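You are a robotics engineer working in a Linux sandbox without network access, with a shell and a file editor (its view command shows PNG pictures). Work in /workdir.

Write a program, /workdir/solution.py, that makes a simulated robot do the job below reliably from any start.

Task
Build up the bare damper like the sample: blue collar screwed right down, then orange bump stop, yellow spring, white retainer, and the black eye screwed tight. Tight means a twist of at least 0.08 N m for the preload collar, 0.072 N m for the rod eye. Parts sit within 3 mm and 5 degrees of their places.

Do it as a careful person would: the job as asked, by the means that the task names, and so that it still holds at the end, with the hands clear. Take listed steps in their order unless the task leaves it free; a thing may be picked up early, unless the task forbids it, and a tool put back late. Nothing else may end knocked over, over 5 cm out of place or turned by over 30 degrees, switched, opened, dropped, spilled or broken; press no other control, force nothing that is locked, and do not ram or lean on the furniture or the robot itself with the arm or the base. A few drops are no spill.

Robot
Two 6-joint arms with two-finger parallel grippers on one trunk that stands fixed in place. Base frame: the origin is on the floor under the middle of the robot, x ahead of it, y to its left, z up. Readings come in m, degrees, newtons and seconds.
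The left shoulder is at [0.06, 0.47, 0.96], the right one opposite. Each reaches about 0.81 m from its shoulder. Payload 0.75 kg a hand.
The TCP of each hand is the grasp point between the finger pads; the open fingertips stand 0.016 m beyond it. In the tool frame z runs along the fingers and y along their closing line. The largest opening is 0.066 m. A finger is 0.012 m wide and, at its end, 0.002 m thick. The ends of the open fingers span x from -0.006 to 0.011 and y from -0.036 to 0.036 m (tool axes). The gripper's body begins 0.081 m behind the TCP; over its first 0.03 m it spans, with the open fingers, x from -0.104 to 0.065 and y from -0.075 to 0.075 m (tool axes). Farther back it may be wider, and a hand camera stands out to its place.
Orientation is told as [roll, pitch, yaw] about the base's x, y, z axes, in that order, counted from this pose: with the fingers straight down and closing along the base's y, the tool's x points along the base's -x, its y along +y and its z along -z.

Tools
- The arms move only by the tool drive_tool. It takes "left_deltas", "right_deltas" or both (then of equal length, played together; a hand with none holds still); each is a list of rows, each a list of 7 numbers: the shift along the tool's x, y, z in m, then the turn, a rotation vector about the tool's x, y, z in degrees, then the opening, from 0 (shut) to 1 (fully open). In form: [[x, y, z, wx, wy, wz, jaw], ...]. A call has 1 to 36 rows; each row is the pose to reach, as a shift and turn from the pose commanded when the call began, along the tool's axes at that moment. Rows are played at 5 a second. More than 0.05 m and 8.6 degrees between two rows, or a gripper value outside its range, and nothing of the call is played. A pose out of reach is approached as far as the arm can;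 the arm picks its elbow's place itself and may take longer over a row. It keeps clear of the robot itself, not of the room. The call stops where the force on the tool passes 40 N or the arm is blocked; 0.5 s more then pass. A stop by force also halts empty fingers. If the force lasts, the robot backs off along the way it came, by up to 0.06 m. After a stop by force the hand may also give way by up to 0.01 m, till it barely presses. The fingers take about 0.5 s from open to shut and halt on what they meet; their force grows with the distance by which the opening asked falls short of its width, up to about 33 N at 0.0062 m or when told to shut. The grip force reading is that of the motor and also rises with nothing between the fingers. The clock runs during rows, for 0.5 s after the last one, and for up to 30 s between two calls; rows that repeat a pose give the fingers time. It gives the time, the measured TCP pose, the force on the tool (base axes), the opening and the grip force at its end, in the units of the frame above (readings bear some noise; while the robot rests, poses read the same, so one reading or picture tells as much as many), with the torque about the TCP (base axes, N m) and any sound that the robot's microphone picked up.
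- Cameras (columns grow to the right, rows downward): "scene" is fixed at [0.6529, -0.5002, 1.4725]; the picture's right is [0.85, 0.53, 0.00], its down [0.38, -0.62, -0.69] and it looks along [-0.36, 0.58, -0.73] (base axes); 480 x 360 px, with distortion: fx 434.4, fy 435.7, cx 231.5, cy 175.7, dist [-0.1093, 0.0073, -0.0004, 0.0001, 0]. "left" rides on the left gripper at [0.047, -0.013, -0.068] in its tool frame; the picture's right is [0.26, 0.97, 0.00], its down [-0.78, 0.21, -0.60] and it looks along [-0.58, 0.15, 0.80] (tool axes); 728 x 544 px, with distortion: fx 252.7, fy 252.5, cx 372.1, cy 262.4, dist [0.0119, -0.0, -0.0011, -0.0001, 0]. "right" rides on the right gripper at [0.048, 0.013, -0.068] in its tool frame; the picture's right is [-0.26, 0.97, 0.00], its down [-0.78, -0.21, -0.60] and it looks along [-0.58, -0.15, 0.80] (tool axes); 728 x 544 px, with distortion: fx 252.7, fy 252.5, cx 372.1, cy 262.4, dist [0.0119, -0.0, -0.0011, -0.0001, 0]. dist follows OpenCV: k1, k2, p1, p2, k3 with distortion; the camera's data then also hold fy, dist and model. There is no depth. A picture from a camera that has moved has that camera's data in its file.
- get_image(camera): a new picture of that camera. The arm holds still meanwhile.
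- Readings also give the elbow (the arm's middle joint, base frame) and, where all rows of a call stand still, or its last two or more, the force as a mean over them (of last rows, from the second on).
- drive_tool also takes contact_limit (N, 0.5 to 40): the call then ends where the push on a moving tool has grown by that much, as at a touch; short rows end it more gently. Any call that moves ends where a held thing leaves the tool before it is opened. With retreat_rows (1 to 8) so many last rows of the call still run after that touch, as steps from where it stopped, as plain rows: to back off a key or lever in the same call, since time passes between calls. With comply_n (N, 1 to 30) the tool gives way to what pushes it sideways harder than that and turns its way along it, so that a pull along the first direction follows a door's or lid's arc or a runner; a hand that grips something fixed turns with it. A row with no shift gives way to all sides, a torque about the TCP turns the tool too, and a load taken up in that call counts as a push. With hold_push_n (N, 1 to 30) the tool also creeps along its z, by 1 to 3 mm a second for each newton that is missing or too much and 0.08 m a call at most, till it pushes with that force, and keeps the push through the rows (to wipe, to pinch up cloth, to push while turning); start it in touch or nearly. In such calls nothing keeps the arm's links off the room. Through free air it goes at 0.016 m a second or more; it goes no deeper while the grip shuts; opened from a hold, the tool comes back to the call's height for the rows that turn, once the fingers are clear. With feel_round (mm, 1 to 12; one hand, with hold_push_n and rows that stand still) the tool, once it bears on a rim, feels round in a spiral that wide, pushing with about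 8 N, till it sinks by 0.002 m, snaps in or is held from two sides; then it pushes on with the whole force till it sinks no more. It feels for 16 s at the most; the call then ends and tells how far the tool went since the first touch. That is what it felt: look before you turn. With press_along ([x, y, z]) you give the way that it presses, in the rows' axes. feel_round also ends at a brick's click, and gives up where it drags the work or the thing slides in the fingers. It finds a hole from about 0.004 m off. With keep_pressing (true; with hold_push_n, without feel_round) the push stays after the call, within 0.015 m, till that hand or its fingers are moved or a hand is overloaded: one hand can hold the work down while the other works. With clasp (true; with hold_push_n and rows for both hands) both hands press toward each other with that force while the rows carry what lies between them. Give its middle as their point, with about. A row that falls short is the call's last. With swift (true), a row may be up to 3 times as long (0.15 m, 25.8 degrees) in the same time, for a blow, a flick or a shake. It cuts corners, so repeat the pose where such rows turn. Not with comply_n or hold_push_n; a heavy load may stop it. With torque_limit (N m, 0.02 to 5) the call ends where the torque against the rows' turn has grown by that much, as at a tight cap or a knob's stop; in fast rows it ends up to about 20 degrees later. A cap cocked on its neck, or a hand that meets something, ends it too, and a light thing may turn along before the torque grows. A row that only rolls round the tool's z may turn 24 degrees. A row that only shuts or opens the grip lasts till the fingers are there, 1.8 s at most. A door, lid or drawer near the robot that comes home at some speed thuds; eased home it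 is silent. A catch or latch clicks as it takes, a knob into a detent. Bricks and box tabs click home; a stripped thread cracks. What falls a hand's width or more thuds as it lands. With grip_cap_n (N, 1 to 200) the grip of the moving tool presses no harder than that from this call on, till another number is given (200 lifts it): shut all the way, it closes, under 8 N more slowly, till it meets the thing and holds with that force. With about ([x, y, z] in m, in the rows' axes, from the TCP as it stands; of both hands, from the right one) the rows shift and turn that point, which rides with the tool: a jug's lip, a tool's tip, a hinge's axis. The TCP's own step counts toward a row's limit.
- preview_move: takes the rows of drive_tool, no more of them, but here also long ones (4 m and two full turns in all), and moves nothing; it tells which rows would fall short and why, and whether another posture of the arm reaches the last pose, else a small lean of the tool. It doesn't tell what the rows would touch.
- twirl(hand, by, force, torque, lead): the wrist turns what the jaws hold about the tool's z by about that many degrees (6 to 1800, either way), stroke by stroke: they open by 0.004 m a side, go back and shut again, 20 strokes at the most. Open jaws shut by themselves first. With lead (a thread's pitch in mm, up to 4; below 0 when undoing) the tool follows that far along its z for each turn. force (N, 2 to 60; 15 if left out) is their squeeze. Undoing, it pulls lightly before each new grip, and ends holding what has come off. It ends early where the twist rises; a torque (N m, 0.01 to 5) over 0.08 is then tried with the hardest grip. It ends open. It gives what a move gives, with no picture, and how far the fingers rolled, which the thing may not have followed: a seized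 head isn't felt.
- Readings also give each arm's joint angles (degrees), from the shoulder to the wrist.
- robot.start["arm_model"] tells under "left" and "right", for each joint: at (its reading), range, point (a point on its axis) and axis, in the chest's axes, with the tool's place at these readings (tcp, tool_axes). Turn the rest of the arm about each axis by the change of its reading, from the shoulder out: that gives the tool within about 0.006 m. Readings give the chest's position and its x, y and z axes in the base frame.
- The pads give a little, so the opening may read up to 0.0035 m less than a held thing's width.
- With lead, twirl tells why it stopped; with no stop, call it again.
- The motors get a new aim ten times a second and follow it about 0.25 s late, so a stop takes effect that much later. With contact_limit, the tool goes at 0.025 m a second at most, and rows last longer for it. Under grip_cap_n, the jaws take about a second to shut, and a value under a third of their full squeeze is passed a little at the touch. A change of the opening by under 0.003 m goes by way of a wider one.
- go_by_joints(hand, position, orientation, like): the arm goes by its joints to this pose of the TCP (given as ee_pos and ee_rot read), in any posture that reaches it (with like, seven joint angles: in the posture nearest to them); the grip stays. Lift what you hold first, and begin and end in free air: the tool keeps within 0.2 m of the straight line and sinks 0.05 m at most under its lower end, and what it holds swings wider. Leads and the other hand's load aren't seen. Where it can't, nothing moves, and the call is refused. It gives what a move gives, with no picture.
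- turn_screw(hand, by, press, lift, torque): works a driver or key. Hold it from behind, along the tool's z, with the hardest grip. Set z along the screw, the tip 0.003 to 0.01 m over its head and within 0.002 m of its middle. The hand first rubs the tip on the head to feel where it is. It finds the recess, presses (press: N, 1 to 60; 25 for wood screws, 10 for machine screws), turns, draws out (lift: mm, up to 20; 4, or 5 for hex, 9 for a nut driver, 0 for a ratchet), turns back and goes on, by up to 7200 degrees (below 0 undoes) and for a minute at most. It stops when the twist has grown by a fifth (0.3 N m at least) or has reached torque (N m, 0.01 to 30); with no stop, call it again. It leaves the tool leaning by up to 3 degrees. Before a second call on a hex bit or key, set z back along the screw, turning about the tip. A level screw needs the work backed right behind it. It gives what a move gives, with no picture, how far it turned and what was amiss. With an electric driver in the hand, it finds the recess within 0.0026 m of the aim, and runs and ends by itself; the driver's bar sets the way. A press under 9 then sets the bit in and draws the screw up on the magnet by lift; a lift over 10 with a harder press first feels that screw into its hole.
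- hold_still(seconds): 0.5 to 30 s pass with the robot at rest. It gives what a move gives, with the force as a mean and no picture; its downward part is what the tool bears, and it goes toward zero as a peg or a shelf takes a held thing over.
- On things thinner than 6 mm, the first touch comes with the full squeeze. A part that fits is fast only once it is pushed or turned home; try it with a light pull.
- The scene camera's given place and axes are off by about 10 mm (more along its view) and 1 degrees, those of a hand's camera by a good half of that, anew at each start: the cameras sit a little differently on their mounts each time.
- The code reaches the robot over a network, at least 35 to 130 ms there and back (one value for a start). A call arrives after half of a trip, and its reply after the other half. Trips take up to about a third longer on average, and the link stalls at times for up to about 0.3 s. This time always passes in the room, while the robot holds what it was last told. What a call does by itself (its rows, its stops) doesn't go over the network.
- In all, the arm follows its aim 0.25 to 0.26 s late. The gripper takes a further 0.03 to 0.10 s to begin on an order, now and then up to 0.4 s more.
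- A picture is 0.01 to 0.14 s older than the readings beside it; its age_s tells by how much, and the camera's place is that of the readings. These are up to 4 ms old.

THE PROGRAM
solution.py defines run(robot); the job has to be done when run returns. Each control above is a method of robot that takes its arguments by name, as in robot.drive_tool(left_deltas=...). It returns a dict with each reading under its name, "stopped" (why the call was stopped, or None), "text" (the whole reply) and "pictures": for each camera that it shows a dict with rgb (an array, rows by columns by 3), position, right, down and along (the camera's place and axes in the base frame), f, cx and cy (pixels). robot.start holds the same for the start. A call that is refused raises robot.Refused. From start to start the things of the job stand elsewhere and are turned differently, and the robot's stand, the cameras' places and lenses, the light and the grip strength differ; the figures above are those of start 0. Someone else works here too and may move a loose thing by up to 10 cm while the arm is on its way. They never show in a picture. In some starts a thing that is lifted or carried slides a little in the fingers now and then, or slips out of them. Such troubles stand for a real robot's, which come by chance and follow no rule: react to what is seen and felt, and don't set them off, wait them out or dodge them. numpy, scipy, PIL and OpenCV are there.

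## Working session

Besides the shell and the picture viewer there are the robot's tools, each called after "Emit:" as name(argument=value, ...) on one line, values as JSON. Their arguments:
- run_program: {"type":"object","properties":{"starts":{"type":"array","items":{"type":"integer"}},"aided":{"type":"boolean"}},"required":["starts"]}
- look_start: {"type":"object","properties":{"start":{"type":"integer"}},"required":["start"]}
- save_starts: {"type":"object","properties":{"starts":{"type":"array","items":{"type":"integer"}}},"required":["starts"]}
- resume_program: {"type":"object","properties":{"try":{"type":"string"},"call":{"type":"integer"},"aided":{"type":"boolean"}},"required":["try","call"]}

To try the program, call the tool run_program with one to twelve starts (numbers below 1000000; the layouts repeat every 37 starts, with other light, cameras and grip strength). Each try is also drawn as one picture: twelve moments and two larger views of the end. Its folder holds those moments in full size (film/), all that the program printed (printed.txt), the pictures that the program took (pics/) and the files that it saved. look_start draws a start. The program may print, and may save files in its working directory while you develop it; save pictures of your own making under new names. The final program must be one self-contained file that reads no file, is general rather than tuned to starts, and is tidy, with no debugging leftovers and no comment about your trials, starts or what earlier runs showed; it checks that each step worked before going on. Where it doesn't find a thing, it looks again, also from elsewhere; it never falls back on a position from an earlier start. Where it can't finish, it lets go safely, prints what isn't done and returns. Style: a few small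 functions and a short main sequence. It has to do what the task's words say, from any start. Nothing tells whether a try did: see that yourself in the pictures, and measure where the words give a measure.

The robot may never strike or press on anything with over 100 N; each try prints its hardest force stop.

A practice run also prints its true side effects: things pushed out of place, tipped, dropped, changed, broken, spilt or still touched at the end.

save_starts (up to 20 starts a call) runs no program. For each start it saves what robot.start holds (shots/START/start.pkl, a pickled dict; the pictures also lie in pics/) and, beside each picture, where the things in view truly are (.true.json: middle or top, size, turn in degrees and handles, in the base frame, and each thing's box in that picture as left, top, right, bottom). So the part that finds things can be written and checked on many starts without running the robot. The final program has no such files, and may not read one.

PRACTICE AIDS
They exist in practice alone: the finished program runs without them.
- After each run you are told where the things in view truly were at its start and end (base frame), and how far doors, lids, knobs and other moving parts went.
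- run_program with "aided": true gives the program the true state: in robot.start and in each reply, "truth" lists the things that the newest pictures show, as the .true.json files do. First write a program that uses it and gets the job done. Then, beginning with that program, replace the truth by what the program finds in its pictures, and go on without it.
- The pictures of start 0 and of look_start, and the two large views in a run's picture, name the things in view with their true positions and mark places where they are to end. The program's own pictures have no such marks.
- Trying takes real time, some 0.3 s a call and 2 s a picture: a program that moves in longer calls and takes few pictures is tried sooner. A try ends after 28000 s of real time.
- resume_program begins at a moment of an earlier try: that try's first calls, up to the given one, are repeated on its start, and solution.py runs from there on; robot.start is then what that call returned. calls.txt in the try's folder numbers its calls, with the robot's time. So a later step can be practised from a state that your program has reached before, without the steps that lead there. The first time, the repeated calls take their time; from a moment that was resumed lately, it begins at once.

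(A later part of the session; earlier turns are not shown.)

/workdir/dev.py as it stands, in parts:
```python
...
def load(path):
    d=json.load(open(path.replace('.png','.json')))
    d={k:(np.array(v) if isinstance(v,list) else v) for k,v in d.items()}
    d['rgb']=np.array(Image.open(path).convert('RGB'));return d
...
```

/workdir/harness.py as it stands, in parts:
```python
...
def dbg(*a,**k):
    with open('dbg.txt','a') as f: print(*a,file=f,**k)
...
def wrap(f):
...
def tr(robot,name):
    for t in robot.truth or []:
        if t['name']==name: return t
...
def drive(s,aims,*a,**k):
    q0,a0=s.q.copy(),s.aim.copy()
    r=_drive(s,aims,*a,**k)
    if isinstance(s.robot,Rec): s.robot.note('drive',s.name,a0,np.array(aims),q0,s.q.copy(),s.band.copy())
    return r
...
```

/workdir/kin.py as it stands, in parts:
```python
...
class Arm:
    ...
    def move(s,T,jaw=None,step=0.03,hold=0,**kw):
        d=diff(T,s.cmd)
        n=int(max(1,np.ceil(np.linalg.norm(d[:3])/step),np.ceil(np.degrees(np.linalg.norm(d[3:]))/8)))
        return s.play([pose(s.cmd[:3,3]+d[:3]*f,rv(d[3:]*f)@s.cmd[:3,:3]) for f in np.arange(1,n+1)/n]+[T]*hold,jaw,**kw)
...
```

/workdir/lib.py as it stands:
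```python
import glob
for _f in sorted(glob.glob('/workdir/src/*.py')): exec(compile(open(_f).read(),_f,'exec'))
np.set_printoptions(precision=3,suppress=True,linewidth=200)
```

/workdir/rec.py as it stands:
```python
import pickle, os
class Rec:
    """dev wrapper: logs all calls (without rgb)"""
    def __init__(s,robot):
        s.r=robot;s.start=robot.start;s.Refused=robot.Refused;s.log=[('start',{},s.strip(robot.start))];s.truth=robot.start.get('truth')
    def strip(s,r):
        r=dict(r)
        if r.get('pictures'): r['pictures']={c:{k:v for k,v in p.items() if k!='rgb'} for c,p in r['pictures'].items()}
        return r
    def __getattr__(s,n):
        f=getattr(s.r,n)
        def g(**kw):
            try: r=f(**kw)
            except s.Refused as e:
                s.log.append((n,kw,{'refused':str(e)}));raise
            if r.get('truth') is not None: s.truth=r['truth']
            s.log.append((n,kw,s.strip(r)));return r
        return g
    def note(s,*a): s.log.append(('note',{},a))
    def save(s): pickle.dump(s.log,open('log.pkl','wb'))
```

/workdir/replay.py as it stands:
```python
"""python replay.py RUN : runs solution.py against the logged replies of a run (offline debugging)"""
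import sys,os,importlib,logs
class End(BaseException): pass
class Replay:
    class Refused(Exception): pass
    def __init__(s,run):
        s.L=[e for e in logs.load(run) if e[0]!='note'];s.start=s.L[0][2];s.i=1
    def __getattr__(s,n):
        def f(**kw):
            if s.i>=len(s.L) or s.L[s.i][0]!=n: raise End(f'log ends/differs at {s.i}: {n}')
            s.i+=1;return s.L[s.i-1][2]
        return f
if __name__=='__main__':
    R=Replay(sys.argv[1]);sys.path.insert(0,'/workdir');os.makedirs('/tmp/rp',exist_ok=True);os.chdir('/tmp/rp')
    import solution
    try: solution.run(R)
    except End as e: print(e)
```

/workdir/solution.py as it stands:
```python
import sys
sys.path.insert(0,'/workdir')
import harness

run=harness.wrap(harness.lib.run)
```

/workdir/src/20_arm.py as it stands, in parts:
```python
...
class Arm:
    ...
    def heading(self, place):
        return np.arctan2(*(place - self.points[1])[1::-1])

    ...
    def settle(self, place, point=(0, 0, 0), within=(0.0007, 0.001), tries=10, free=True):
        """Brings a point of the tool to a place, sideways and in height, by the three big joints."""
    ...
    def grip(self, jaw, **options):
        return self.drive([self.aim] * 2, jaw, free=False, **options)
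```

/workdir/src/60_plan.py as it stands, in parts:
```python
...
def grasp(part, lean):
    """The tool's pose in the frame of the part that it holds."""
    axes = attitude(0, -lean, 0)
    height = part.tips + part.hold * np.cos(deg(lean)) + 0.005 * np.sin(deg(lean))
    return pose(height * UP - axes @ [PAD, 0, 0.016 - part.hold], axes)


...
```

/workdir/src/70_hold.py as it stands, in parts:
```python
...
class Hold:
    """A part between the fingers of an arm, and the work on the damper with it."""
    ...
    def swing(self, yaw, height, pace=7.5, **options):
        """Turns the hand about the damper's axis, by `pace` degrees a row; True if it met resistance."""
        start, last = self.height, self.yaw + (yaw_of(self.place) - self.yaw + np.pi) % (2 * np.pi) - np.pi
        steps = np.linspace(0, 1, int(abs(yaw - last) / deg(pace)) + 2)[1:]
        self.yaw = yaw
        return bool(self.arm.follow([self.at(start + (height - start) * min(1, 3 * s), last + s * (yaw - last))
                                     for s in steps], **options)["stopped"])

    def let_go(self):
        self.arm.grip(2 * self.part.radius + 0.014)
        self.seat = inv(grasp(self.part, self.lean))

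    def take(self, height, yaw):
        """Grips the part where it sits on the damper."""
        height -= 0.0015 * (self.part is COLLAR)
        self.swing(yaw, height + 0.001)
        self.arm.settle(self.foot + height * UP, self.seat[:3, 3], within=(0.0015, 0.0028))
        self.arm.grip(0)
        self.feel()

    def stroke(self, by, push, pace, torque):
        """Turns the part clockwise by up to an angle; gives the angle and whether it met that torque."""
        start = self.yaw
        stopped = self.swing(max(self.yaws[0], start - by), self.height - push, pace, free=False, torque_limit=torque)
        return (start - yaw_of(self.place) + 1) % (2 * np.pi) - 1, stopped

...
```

```bash
cd /workdir; cat > t_eyeturn.py <<'E'
import sys,pickle,numpy as np
for run in sys.argv[1:]:
    L=pickle.load(open(f'runs/{run}/log.pkl','rb'));n=0;rows=[];last=None
    for name,kw,r in L[1:]:
        if name=='note': continue
        n+=1
        if name!='drive_tool' or 'refused' in r: continue
        h='left' if 'left_deltas' in kw else 'right'
        t=[t for t in r.get('truth') or [] if t['name']=='rod eye']
        if t and t[0]['centre'][2]>.885 and t[0]['centre'][2]<.8905:
            rows.append((n,len(kw[h+'_deltas']),kw.get('torque_limit'),'stop' if r['stopped'] else '',(r['stopped'] or '')[:18],'hand yaw',r[h+'_ee_rot'][2],'eye',t[0]['yaw'],t[0]['centre'][2],'Mz',r[h+'_moment'][2],'F',r[h+'_ft_force'],r[h+'_grip_width'],r[h+'_gripper_force']))
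    print(run)
    for r in rows[-30:]: print(*r)
E
python t_eyeturn.py 030_start65 030_start66
```

```text
030_start65
330 22 0.05   hand yaw -122.6 eye -123.0 0.889 Mz 0.13 F [-11.5, 5.4, 0.3] 0.0124 33.3
331 2 None   hand yaw -123.3 eye -123.0 0.889 Mz 0.06 F [-10.8, 7.5, -0.7] 0.0277 0.0
332 22 None   hand yaw 27.8 eye -123.0 0.889 Mz -0.11 F [-9.4, 14.8, -1.3] 0.0277 0.0
333 3 None   hand yaw 28.2 eye -123.0 0.889 Mz -0.05 F [-6.8, 9.0, 0.1] 0.0277 0.1
334 2 None   hand yaw 28.3 eye -123.0 0.889 Mz -0.13 F [-7.2, 9.0, 0.3] 0.0132 32.7
335 22 0.05   hand yaw -122.6 eye 90.0 0.889 Mz 0.17 F [-14.1, 10.0, -0.5] 0.0131 33.2
336 2 None   hand yaw -123.4 eye 90.0 0.889 Mz -0.09 F [-4.4, 2.9, 0.8] 0.028 0.0
337 21 None   hand yaw 27.4 eye 90.0 0.889 Mz -0.07 F [-9.2, 13.9, -1.2] 0.028 0.1
338 3 None   hand yaw 28.0 eye 90.0 0.889 Mz -0.08 F [-10.4, 13.9, -0.3] 0.028 0.0
339 2 None   hand yaw 27.9 eye 90.0 0.889 Mz -0.05 F [-8.1, 10.9, 0.6] 0.0134 32.6
340 22 0.05 stop stopped in row 3 ( hand yaw 18.1 eye 80.0 0.889 Mz -0.14 F [-5.7, 9.6, -5.5] 0.0134 33.1
341 2 None   hand yaw 18.6 eye 80.0 0.889 Mz -0.07 F [-7.6, 11.9, -1.2] 0.0288 0.0
342 2 None   hand yaw 27.7 eye 80.0 0.889 Mz -0.08 F [-9.0, 13.1, -1.3] 0.0288 0.0
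343 2 None   hand yaw 27.8 eye 79.0 0.889 Mz -0.12 F [-8.2, 13.9, 0.5] 0.0132 33.2
344 9 0.05 stop stopped in row 4 ( hand yaw 8.4 eye 58.0 0.889 Mz -0.17 F [-3.8, 7.9, -4.8] 0.0131 32.8
345 2 None   hand yaw 8.5 eye 58.0 0.889 Mz 0.01 F [1.5, -1.2, -0.4] 0.0281 0.1
346 3 None   hand yaw 27.7 eye 58.0 0.889 Mz -0.09 F [-9.6, 13.3, -0.7] 0.0281 0.0
347 2 None   hand yaw 27.8 eye 58.0 0.889 Mz -0.1 F [-8.6, 13.7, -0.9] 0.0134 33.3
348 17 0.2   hand yaw -20.0 eye 25.0 0.889 Mz 0.24 F [12.2, -18.7, -3.2] 0.0128 33.3
349 2 None   hand yaw -21.2 eye 25.0 0.889 Mz -0.03 F [4.7, -6.7, -3.1] 0.0282 0.0
350 7 None   hand yaw 27.5 eye 25.0 0.889 Mz -0.07 F [-9.0, 13.8, -1.3] 0.0282 0.0
351 2 None   hand yaw 27.6 eye 25.0 0.889 Mz -0.08 F [-4.2, 10.0, 0.0] 0.0128 33.2
352 17 0.2 stop stopped in row 8 ( hand yaw 10.4 eye 13.0 0.889 Mz -0.14 F [-4.1, 8.8, -5.7] 0.0129 33.3
353 2 None   hand yaw 10.7 eye 13.0 0.889 Mz 0.07 F [-2.6, 2.1, 1.0] 0.0279 0.0
354 3 None   hand yaw 27.0 eye 13.0 0.889 Mz -0.07 F [-9.7, 14.1, -1.1] 0.0279 0.0
355 2 None   hand yaw 27.2 eye 13.0 0.889 Mz 0.09 F [-1.2, 3.3, 4.8] 0.0131 33.2
356 17 0.2   hand yaw -20.8 eye 1.0 0.889 Mz 0.09 F [7.2, -11.8, -4.7] 0.0132 32.4
357 2 None   hand yaw -21.0 eye 1.0 0.889 Mz 0.07 F [7.8, -11.0, -1.5] 0.0275 0.1
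359 5 None   hand yaw -21.4 eye 1.0 0.889 Mz -0.04 F [0.2, 1.4, -6.5] 0.0275 0.0
360 13 None   hand yaw -1.4 eye 1.0 0.889 Mz 0.03 F [5.8, -3.9, 3.3] 0.0275 0.1
030_start66
357 14 None   hand yaw 96.8 eye 12.0 0.889 Mz -0.09 F [-17.5, -13.3, -1.8] 0.0275 0.0
358 3 None   hand yaw 97.3 eye 12.0 0.889 Mz -0.04 F [-13.9, -12.9, -1.3] 0.0275 0.2
359 2 None   hand yaw 97.5 eye 10.0 0.889 Mz 0.0 F [5.2, 2.4, 9.4] 0.0129 22.7
360 15 0.05   hand yaw -3.8 eye -92.0 0.889 Mz 0.09 F [-16.1, -21.5, 0.8] 0.0129 23.3
361 2 None   hand yaw -3.9 eye -92.0 0.889 Mz -0.07 F [7.6, 11.8, 3.2] 0.0281 0.0
362 14 None   hand yaw 96.9 eye -92.0 0.889 Mz -0.07 F [-16.5, -14.3, -2.3] 0.0281 0.2
363 2 None   hand yaw 97.1 eye -94.0 0.889 Mz -0.09 F [-11.7, -9.1, 0.3] 0.0135 23.5
364 14 0.05 stop stopped in row 13  hand yaw 14.1 eye -165.0 0.889 Mz -0.17 F [6.9, 11.9, 6.9] 0.0132 23.8
365 2 None   hand yaw 14.2 eye -165.0 0.889 Mz 0.05 F [-7.4, -10.0, -2.2] 0.028 0.1
366 12 None   hand yaw 97.3 eye -165.0 0.889 Mz -0.03 F [-16.9, -14.5, -1.6] 0.028 0.2
367 2 None   hand yaw 97.5 eye -165.0 0.889 Mz -0.07 F [-17.9, -15.4, -0.5] 0.0132 23.1
368 9 0.05 stop stopped in row 3 ( hand yaw 95.2 eye -172.0 0.889 Mz -0.11 F [-14.9, -12.1, -4.9] 0.0132 22.6
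369 2 None   hand yaw 95.3 eye -172.0 0.889 Mz -0.04 F [-12.9, -11.0, -2.7] 0.0278 0.0
370 1 None   hand yaw 96.8 eye -172.0 0.889 Mz -0.09 F [-17.4, -14.4, -2.8] 0.0278 0.0
371 3 None   hand yaw 97.0 eye -172.0 0.889 Mz 0.07 F [4.3, 3.9, 3.0] 0.0278 0.0
372 3 None   hand yaw 96.9 eye -172.0 0.889 Mz -0.05 F [-10.9, -9.2, -0.4] 0.0278 0.1
373 2 None   hand yaw 97.0 eye -172.0 0.889 Mz -0.02 F [-2.0, -1.5, 3.7] 0.0127 22.9
374 17 0.2   hand yaw 47.2 eye 159.0 0.889 Mz 0.13 F [-0.6, 1.2, -5.8] 0.0132 23.0
375 2 None   hand yaw 47.2 eye 159.0 0.889 Mz 0.01 F [3.0, 3.5, 2.1] 0.0277 0.0
376 7 None   hand yaw 96.6 eye 159.0 0.889 Mz -0.07 F [-16.8, -14.0, -3.1] 0.0277 0.0
377 3 None   hand yaw 97.2 eye 159.0 0.889 Mz 0.0 F [-10.7, -8.9, 0.6] 0.0277 0.1
378 2 None   hand yaw 97.3 eye 159.0 0.889 Mz 0.05 F [-4.8, -4.7, 4.2] 0.014 22.6
379 17 0.2   hand yaw 48.2 eye 144.0 0.889 Mz 0.22 F [2.8, 4.6, -6.3] 0.0131 23.1
380 2 None   hand yaw 48.0 eye 143.0 0.889 Mz 0.01 F [-6.6, -6.3, -1.5] 0.0281 0.2
381 8 None   hand yaw 96.6 eye 143.0 0.889 Mz -0.06 F [-16.5, -13.5, -1.8] 0.0281 0.1
382 2 None   hand yaw 97.0 eye 143.0 0.889 Mz 0.04 F [-11.1, -9.0, -0.1] 0.0132 23.4
383 17 0.2   hand yaw 47.8 eye 141.0 0.889 Mz 0.23 F [8.9, 10.6, -0.8] 0.0131 23.6
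384 2 None   hand yaw 47.7 eye 141.0 0.889 Mz -0.02 F [2.2, 3.8, 0.7] 0.0281 0.1
386 5 None   hand yaw 47.5 eye 141.0 0.889 Mz -0.01 F [0.6, 1.9, -5.6] 0.0281 0.0
387 16 None   hand yaw -0.7 eye 141.0 0.889 Mz -0.04 F [6.9, 3.8, 3.0] 0.0281 0.2
```

```bash
cd /workdir; cat > t_total.py <<'E'
import sys,pickle,numpy as np,os
for run in sys.argv[1:]:
    L=pickle.load(open(f'{run}/log.pkl','rb'));o=[]
    for part,zmax,zmin in (('preload collar',.7975,.785),('rod eye',.8955,.885)):
        tot=None;prev=None;marks=[];g=0
        for name,kw,r in L[1:]:
            if name!='drive_tool' or 'refused' in r: continue
            h='left' if 'left_deltas' in kw else 'right'
            t=[t for t in r.get('truth') or [] if t['name']==part]
            if not t: continue
            t=t[0]
            if tot is not None:
                d=(prev-t['yaw']+60)%360-60;tot+=d
                if 'torque_limit' in kw:
                    marks.append('%d%s'%(tot,('s' if kw['torque_limit']<.1 else 'S') if r['stopped'] else '' if kw['torque_limit']<.1 else 'f'));g=r[h+'_gripper_force']
            elif 'torque_limit' in kw and zmin<t['centre'][2]<zmax:
                tot=(prev-t['yaw']+60)%360-60
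            prev=t['yaw']
        o.append(' '.join(marks[-6:]).ljust(36)+f' g{g:.0f}')
    print(os.path.basename(run).ljust(12),' | '.join(o))
E
python t_total.py runs/02[2-7]_* runs/030_*
```

```text
022_start0                                        g0 |                                      g0
022_start1   1442f 1442f 1442f 1442f 1443S 1443S  g32 | 907f 1062f 1211f 1364f 1483S 1491S   g32
022_start2   1441f 1441S 1441S 1441S 1441f 1441f  g24 | 1506f 1506S 1505S 1514S 1516f 1518f  g24
022_start3   899f 1049f 1199f 1348f 1443S 1441S   g32 |                                      g0
022_start5   1443f 1443f 1443f 1443f 1443S 1443S  g29 | 898f 1054f 1200f 1351f 1497S 1498S   g29
022_start7                                        g0 |                                      g0
023_start2                                        g0 |                                      g0
024_start1                                        g0 | 1442S 1437S 1441S 1440S 1442S 1443f  g31
024_start2                                        g0 | 1458S 1458S 1458S 1458S 1458S 1458f  g24
025_start0   1443 1443s 1443s 1443f 1443S 1443S   g33 | 1346 1426s 1451s 1487f 1491S 1492S   g33
025_start10  1352 1443s 1442s 1442S 1442S 1442S   g22 |                                      g0
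025_start11  1443 1443 1443 1443 1443 1443s       g23 | 1092 1204 1313 1427 1506 1512s       g23
025_start12  1441 1441s 1441s 1441S 1443f 1443f   g33 | 1333 1443s 1446s 1475S 1497f 1499f   g33
025_start4   1779s 1796s 1803S 1802S 1801S 1801   g34 |                                      g0
025_start6   1709 1726s 1742s 1751S 1754S 1754S   g33 | 1355 1371s 1391s 1430S 1443S 1443S   g33
025_start7   1441 1441s 1441s 1441f 1441S 1441S   g32 | 1527 1529s 1539s 1570f 1575S 1576S   g32
025_start8   1444 1443s 1443s 1443S 1443S 1443f   g23 | 1483 1487s 1487s 1488S 1489S 1493f   g23
026_start10  1439 1439s 1439s 1439f 1439S 1439f   g22 | 1417 1429s 1431s 1463f 1487S 1488f   g22
026_start13  1439 1438s 1438s 1438S 1438S 1438S   g31 | 1471 1478s 1484s 1488S 1490S 1490S   g31
026_start14  1440 1440s 1440s 1440f 1440S 1440S   g26 | 1411 1456s 1457s 1485f 1490S 1491S   g26
026_start2   1409 1428s 1444s 1444S 1444S 1444S   g24 |                                      g0
026_start30  1440 1439s 1439s 1440f 1440S 1440f   g33 | 1420 1438s 1454s 1481f 1481S 1511f   g33
026_start33  1423 1424s 1424s 1434f 1435S 1436S   g22 | 1424 1427s 1426s 1468f 1469S 1470S   g22
026_start4   1439 1439s 1439s 1440f 1440S 1440S   g33 | 1437 1472s 1475s 1497f 1521S 1522S   g33
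026_start6   1492 1492s 1492s 1492f 1492S 1492S   g33 | 1438 1483s 1486s 1522f 1541S 1541S   g33
027_start15  1440 1439s 1439s 1440f 1440f 1440S   g21 | 1421 1458s 1469s 1491f 1510f 1511S   g21
027_start16  1334 1441s 1437s 1441S 1441S 1441S   g25 |                                      g0
027_start18  1439 1439s 1439s 1440S 1440f 1440S   g27 | 1438 1460s 1492s 1514S 1528f 1528S   g27
027_start19  1439 1439s 1439s 1440f 1440S 1440S   g23 | 1430 1466s 1465s 1491f 1499S 1500S   g23
027_start2   1483 1484s 1485s 1485S 1485f 1485S   g24 | 1523 1527s 1537s 1538S 1548f 1549S   g24
027_start21  1440 1440s 1440s 1440S 1440S 1440S   g32 | 1426 1456s 1460s 1468S 1475S 1482S   g32
027_start22  1454 1452s 1450s 1454S 1454f 1454S   g32 | 1486 1491s 1490s 1494S 1513f 1516S   g32
027_start23  1382 1442s 1450s 1450S 1449S 1450S   g31 |                                      g0
030_start38  1442 1442s 1442s 1442S 1442f 1442f   g22 | 1425 1459s 1473s 1501S 1509f 1511f   g22
030_start40  1439 1439s 1439s 1439S 1439S 1439S   g28 | 1429 1465s 1460s 1488S 1488S 1492S   g28
030_start42  1457 1457s 1457s 1457f 1457S 1457f   g28 | 1426 1449s 1458s 1467f 1468S 1472f   g28
030_start46  1440 1440s 1440s 1440f 1440f 1440S   g33 | 1377 1421s 1480s 1497f 1502f 1502S   g33
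030_start54  1439 1438s 1438s 1440f 1440S 1440S   g33 | 1423 1448s 1468s 1499f 1501S 1502S   g33
030_start57  1439 1439s 1439s 1439f 1440S 1440S   g22 | 1426 1449s 1455s 1468f 1474S 1475S   g22
030_start65  1440 1439s 1439s 1440f 1440S 1441f   g32 | 1426 1436s 1458s 1491f 1503S 1515f   g32
030_start66  1462 1462s 1462s 1462f 1462f 1462f   g24 | 1367 1440s 1447s 1476f 1491f 1494f   g24
```

```bash
cd /workdir; cat runs/024_start1/solution.py; tail -25 runs/024_start1/dbg.txt 2>/dev/null || tail -25 runs/024_start1/printed.txt
```

```text
import sys
sys.path.insert(0,'/workdir')
from harness import *
@wrap
def run(robot):
    b=Bench(robot);b.survey()
    h=b.pick(EYE);b.mount(h)
    arm=h.arm;height=h.height
    print(arm.name,arm.reply[arm.name+'_gripper_force'])
    h.swing(h.yaws[-1], height - 0.001, free=False)
    limits=[0.03,0.05,0.05,0.07,0.07,0.09,0.09,0.11,0.11,0.13,0.16,0.2,0.25];seen=False;total=0
    for stroke in range(40):
        L=limits[0]
        end=h.yaws[0] if total<deg(1200) else h.yaws[-1]-deg(60)
        y0=yaw_of(h.place)
        r=h.swing(end, h.height - (0.003 if stroke < 2 else 0.001), free=False, torque_limit=L if total>deg(1200) else 0.1)
        t=tr(robot,'rod eye')
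        dy=(y0-yaw_of(h.place))%(2*np.pi);total+=dy
        (print if total>deg(1200) else dbg)(stroke,L,((h.place[:3,3]-h.foot)*1000).round(0),round(np.degrees(dy)),(r['stopped'] or '').split(': the ')[-1][:6],t['yaw'],t['foot_top_z'][0],r[arm.name+'_ft_force'])
        if total>deg(1200) and (r['stopped'] or seen): limits.pop(0);seen=True
        arm.grip(2*h.part.radius+0.012)
        if not limits: break
        height=max(0.124,height-PITCH*dy/2/np.pi)
        h.swing(h.yaws[-1],height)
        arm.settle(h.foot+height*UP,h.seat[:3,3],within=(0.0015,0.003),tries=4)
        if seen: View(arm)
        arm.grip(0)
black rod eye plan 0.17 right 25 30 [-26. 124.]
  place [ 412.6 -115.   749.2] 0.73 T[0.41, -0.118, 0.765] y-153 t0 f0.75
  place [ 412.8 -114.9  748.8] 0.51 T[0.41, -0.118, 0.765] y-153 t0 f0.75
  place [ 412.4 -115.   749.8] 0.51 T[0.41, -0.118, 0.765] y-153 t0 f0.75
  grip [-0.5  0.   0.1  2.7 -5.1  0.4] 0.0129
  in hand [-0.1 -0.3 -0.2  0.8 -1.8 -0.4] across 0.3 along -0.1
  in hand [-0.3  0.  -0.4 -1.5  2.   0.7] across 0.5 along -0.2
  sight [0.  0.3 0.4]
  peck [0. 0.] [  0.8  -0.4 136.8] [  1.3  -1.8 133.7] [-1.2, -0.1, 7.1]
  peck [0. 0.] [  0.8  -0.4 136.8] [  1.5  -1.9 133.7] [-4.9, -4.2, 7.1]
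  peck [0. 0.] [  0.8  -0.4 136.8] [  1.6  -1.8 133.7] [-6.8, -7.2, 6.3]
  peck [-0.001  0.   ] [ -0.4  -0.3 137.1] [ -0.7   0.1 133. ] [-3.3, -5.0, 2.7]
  peck [-0.001  0.   ] [ -0.4  -0.3 137.1] [ -0.5  -0.2 130.6] [-0.2, -2.4, 3.1]
  down [  0.5  -0.2 127.3] [6.1, 8.8, -1.8] T[0.435, -0.04, 0.893] y-133 t0 f0.878
0 0.03 [  2.  -0. 127.] 149  79.0 0.877 [-10.8, -15.4, -0.3]
1 0.03 [  2.  -0. 125.] 150  -72.0 0.877 [-9.2, -14.6, -0.2]
2 0.03 [  1.  -0. 129.] 150  143.0 0.877 [-9.3, -13.7, 0.3]
3 0.03 [  1.   0. 126.] 150  -9.0 0.876 [-11.6, -14.8, 0.4]
4 0.03 [  1.   0. 125.] 151  -162.0 0.876 [-11.1, -16.5, -0.4]
5 0.03 [  0.   0. 124.] 150  51.0 0.875 [-11.5, -15.5, 0.4]
6 0.03 [  1.  -0. 124.] 150  -99.0 0.875 [-9.6, -14.0, 0.6]
7 0.03 [  1.   0. 124.] 150  109.0 0.874 [-8.6, -12.2, -0.9]
```

```bash
cd /workdir; cat > solution.py <<'E'
import sys
sys.path.insert(0,'/workdir')
from harness import *
import harness,lib
_screw=Hold.screw
def screw(s,left):
    if s.part is not EYE: return _screw(s,left)
    robot=s.arm.robot;total=0
    for count in range(30):
        angle,stopped=s.stroke(min(np.pi,deg(1330)-total),0.003 if count<3 else 0.001,7.5,GENTLE)
        left-=PITCH*angle/2/np.pi;total+=angle
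        s.let_go()
        if total>deg(1320): break
        s.take(s.part.seat+max(0,left),s.yaws[-1])
    dbg('total',np.degrees(total))
    arm=s.arm;s.lean=0;s.seat=inv(grasp(EYE,0));head=arm.heading(s.foot)
    def state(tag):
        r=arm.reply;n=arm.name
        dbg(tag,'hand',r[n+'_ee_rot'][2],'eye',tr(robot,'rod eye')['yaw'],tr(robot,'rod eye')['foot_top_z'][0],'ret',tr(robot,'spring retainer')['yaw'],tr(robot,'spring retainer')['foot_top_z'][0],'spr',tr(robot,'coil spring')['yaw'],'M7',round(float(np.array(r[n+'_moment'])@-arm.fk(arm.q)[:3,2]),3),'F',r[n+'_ft_force'],r[n+'_grip_width'],r[n+'_gripper_force'],[l for l in r['text'].split('\n') if 'heard' in l])
    def roll(by,n,tag):
        for k in range(n):
            aim=arm.aim.copy();aim[5]+=deg(by)
            arm.drive([(arm.aim*2+aim)/3,(arm.aim+aim*2)/3,aim,aim,aim],free=False);state(tag)
    arm.move(s.at(0.16),rest=2);s.yaw=head+deg(90);arm.move(s.at(0.16),rest=2);arm.move(s.at(0.127),pace=0.006,rest=2)
    roll(6,4,'air');roll(-6,4,'air back')
    for k in range(2):
        s.swing(head+deg(90),0.125);arm.settle(s.foot+0.1245*UP,s.seat[:3,3],within=(0.0005,0.002));arm.grip(0)
        roll(6,24,'shank')
        arm.grip(0.03)
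    # the head's flats
    best=[]
    for o in (0,90):
        y=deg(tr(robot,'rod eye')['yaw']+o);y=head+(y-head+deg(60))%np.pi-deg(60)
        s.swing(y,0.124+0.014);arm.settle(s.foot+0.138*UP,s.seat[:3,3],within=(0.0005,0.002));arm.grip(0);state('head %d'%o);best.append((arm.width,y));arm.grip(0.03)
    s.swing(min(best)[1],0.138);arm.settle(s.foot+0.138*UP,s.seat[:3,3],within=(0.0005,0.002));arm.grip(0)
    roll(-1,10,'undo');roll(2,40,'flats')
    arm.grip(0.03);state('end')
    raise KeyboardInterrupt
Hold.screw=screw
def main(robot):
    try: lib.run(robot)
    except KeyboardInterrupt: pass
run=wrap(main)
E
```

```text
(no output)
```

Emit:
run_program(starts=[57,47], aided=true)

```text
start 57: the program ran to its end; ended at 911 s after 478 calls; force stops 0; side effects: none; picture: runs/031_start57/film.png
truly, at the start (base frame, m): bump stop middle [0.281, -0.101, 0.756], turned 154.0 degrees; coil spring middle [0.308, 0.091, 0.787], turned 58.0 degrees; spring retainer middle [0.38, -0.254, 0.754], turned 42.0 degrees; preload collar middle [0.335, -0.063, 0.754], turned -85.0 degrees; rod eye middle [0.339, -0.177, 0.765], turned -64.0 degrees; hub carrier middle [0.567, 0.038, 0.766], turned -120.0 degrees; model shock absorber middle [0.567, -0.015, 0.757], turned -90.0 degrees; hub carrier middle [0.568, 0.086, 0.766], turned -70.0 degrees; model shock absorber middle [0.567, -0.05, 0.757], turned -90.0 degrees; shock absorber rod middle [0.592, -0.015, 0.757], slid to -0.0 (shut 0.0, open 0.011); shock absorber rod middle [0.592, -0.05, 0.757], slid to -0.0 (shut 0.0, open 0.011); tester switch middle [0.64, 0.01, 0.78], slid to 0.0 (shut 0.0, open 0.01)
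truly, at the end (base frame, m): bump stop middle [0.435, -0.14, 0.844], turned 46.0 degrees; coil spring middle [0.435, -0.14, 0.833], turned 13.0 degrees; spring retainer middle [0.435, -0.14, 0.869], turned 89.0 degrees; preload collar middle [0.435, -0.14, 0.791], turned -130.0 degrees; rod eye middle [0.435, -0.14, 0.889], turned -125.0 degrees; narrow model wheel middle [0.575, -0.235, 0.771], turned -40.0 degrees; model shock absorber middle [0.567, -0.05, 0.757], turned -90.0 degrees; shock absorber rod middle [0.592, -0.05, 0.757], slid to -0.0 (shut 0.0, open 0.011); model shock absorber middle [0.567, -0.015, 0.757], turned -90.0 degrees; shock absorber rod middle [0.592, -0.015, 0.757], slid to -0.0 (shut 0.0, open 0.011); wheel nut middle [0.565, 0.04, 0.78], turned -120.0 degrees; hub carrier middle [0.567, 0.038, 0.766], turned -120.0 degrees; wide model wheel middle [0.58, -0.34, 0.776], turned -90.0 degrees; tester switch middle [0.64, 0.01, 0.78], slid to 0.0 (shut 0.0, open 0.01); wheel nut middle [0.565, 0.085, 0.78], turned -70.0 degrees; narrow model wheel middle [0.68, -0.235, 0.771], turned -15.0 degrees
truly, parts that move: shock absorber rod slides from 0 (shut) to 11 (open) mm: -0 at the start, -0 to -0 on the way, -0 at the end; tester switch slides from 0 (shut) to 10 (open) mm: 0 at the start, 0 to 0 on the way, 0 at the end; tester knob turns from 0 (shut) to 135 (open) degrees: 45 at the start, 45 to 45 on the way, 45 at the end; servo arm turns from -70 (shut) to 70 (open) degrees: 20 at the start, 20 to 20 on the way, 20 at the end; top desk cabinet drawer slides from 0 (shut) to 315 (open) mm: 0 at the start, 0 to 0 on the way, 0 at the end
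collar T[ 435 -140  791] y-130 t0 | stop T[ 435 -140  844] y46 t0 | spring T[ 435 -140  833] y13 t0 | retainer T[ 435 -140  869] y89 t0 | eye T[ 435 -140  889] y-125 t0

start 47: the program ran to its end; ended at 911 s after 441 calls; force stops 0; side effects: none; picture: runs/031_start47/film.png
truly, at the start (base frame, m): bump stop middle [0.318, 0.037, 0.756], turned 158.0 degrees; coil spring middle [0.402, -0.052, 0.787], turned -101.0 degrees; spring retainer middle [0.346, -0.323, 0.754], turned -147.0 degrees; preload collar middle [0.335, -0.105, 0.754], turned 67.0 degrees; rod eye middle [0.363, -0.271, 0.765], turned 126.0 degrees; wheel nut middle [0.565, 0.04, 0.78], turned -120.0 degrees; wheel nut middle [0.565, 0.085, 0.78], turned -70.0 degrees; hub carrier middle [0.567, 0.039, 0.766], turned -120.0 degrees; model shock absorber middle [0.567, -0.015, 0.757], turned -90.0 degrees; hub carrier middle [0.568, 0.086, 0.766], turned -70.0 degrees; model shock absorber middle [0.567, -0.05, 0.757], turned -90.0 degrees; wide model wheel middle [0.58, -0.34, 0.776], turned -90.0 degrees; cooling head middle [0.41, -0.555, 0.764], turned -90.0 degrees; shock absorber rod middle [0.592, -0.015, 0.757], slid to -0.0 (shut 0.0, open 0.011); narrow model wheel middle [0.575, -0.235, 0.771], turned -40.0 degrees; shock absorber rod middle [0.592, -0.05, 0.757], slid to -0.0 (shut 0.0, open 0.011)
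truly, at the end (base frame, m): bump stop middle [0.435, -0.14, 0.844], turned 166.0 degrees; coil spring middle [0.435, -0.139, 0.833], turned -112.0 degrees; spring retainer middle [0.435, -0.14, 0.869], turned -154.0 degrees; preload collar middle [0.435, -0.14, 0.791], turned 25.0 degrees; rod eye middle [0.435, -0.14, 0.889], turned 37.0 degrees; narrow model wheel middle [0.575, -0.235, 0.771], turned -40.0 degrees; model shock absorber middle [0.567, -0.05, 0.757], turned -90.0 degrees; shock absorber rod middle [0.592, -0.05, 0.757], slid to -0.0 (shut 0.0, open 0.011); model shock absorber middle [0.567, -0.015, 0.757], turned -90.0 degrees; shock absorber rod middle [0.592, -0.015, 0.757], slid to -0.0 (shut 0.0, open 0.011); hub carrier middle [0.567, 0.039, 0.766], turned -120.0 degrees; wide model wheel middle [0.58, -0.34, 0.776], turned -90.0 degrees; tester switch middle [0.64, 0.01, 0.78], slid to 0.0 (shut 0.0, open 0.01); wheel nut middle [0.565, 0.085, 0.78], turned -70.0 degrees; narrow model wheel middle [0.68, -0.235, 0.771], turned -15.0 degrees; hub carrier middle [0.568, 0.086, 0.766], turned -70.0 degrees
truly, parts that move: shock absorber rod slides from 0 (shut) to 11 (open) mm: -0 at the start, -0 to -0 on the way, -0 at the end; tester switch slides from 0 (shut) to 10 (open) mm: 0 at the start, 0 to 0 on the way, 0 at the end; tester knob turns from 0 (shut) to 135 (open) degrees: 45 at the start, 45 to 45 on the way, 45 at the end; servo arm turns from -70 (shut) to 70 (open) degrees: 20 at the start, 20 to 20 on the way, 20 at the end; top desk cabinet drawer slides from 0 (shut) to 315 (open) mm: 0 at the start, 0 to 0 on the way, 0 at the end
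collar T[ 435 -140  791] y25 t0 | stop T[ 435 -140  844] y166 t0 | spring T[ 435 -139  833] y-112 t0 | retainer T[ 435 -140  869] y-154 t0 | eye T[ 435 -140  889] y37 t0
```

```bash
cd /workdir; for s in 57 47; do sed -n '/^total/,$p' runs/031_start$s/dbg.txt | awk '{printf "%s %s h%s e%s r%s s%s M%s", $1,"",$(NF-20),$(NF-18),$(NF-15),$(NF-12),$(NF-10); print ""}' > /dev/null; sed -n '/^total/,$p' runs/031_start$s/dbg.txt | sed -E 's/hand /h/; s/eye /e/; s/ 0\.87[0-9] ret / r/; s/ 0\.86[0-9] spr / s/; s/ F \[[^]]*, ([-0-9.]+)\]/ Fz\1/; s/ \[\]//' > /tmp/e$s.txt; done; paste /tmp/e57.txt /tmp/e47.txt | column -t -s $'\t' | cut -c1-170
```

```text
awk: cmd. line:1: (FILENAME=- FNR=1) fatal: attempt to access field -18
awk: cmd. line:1: (FILENAME=- FNR=1) fatal: attempt to access field -18
bash: column: command not found
```

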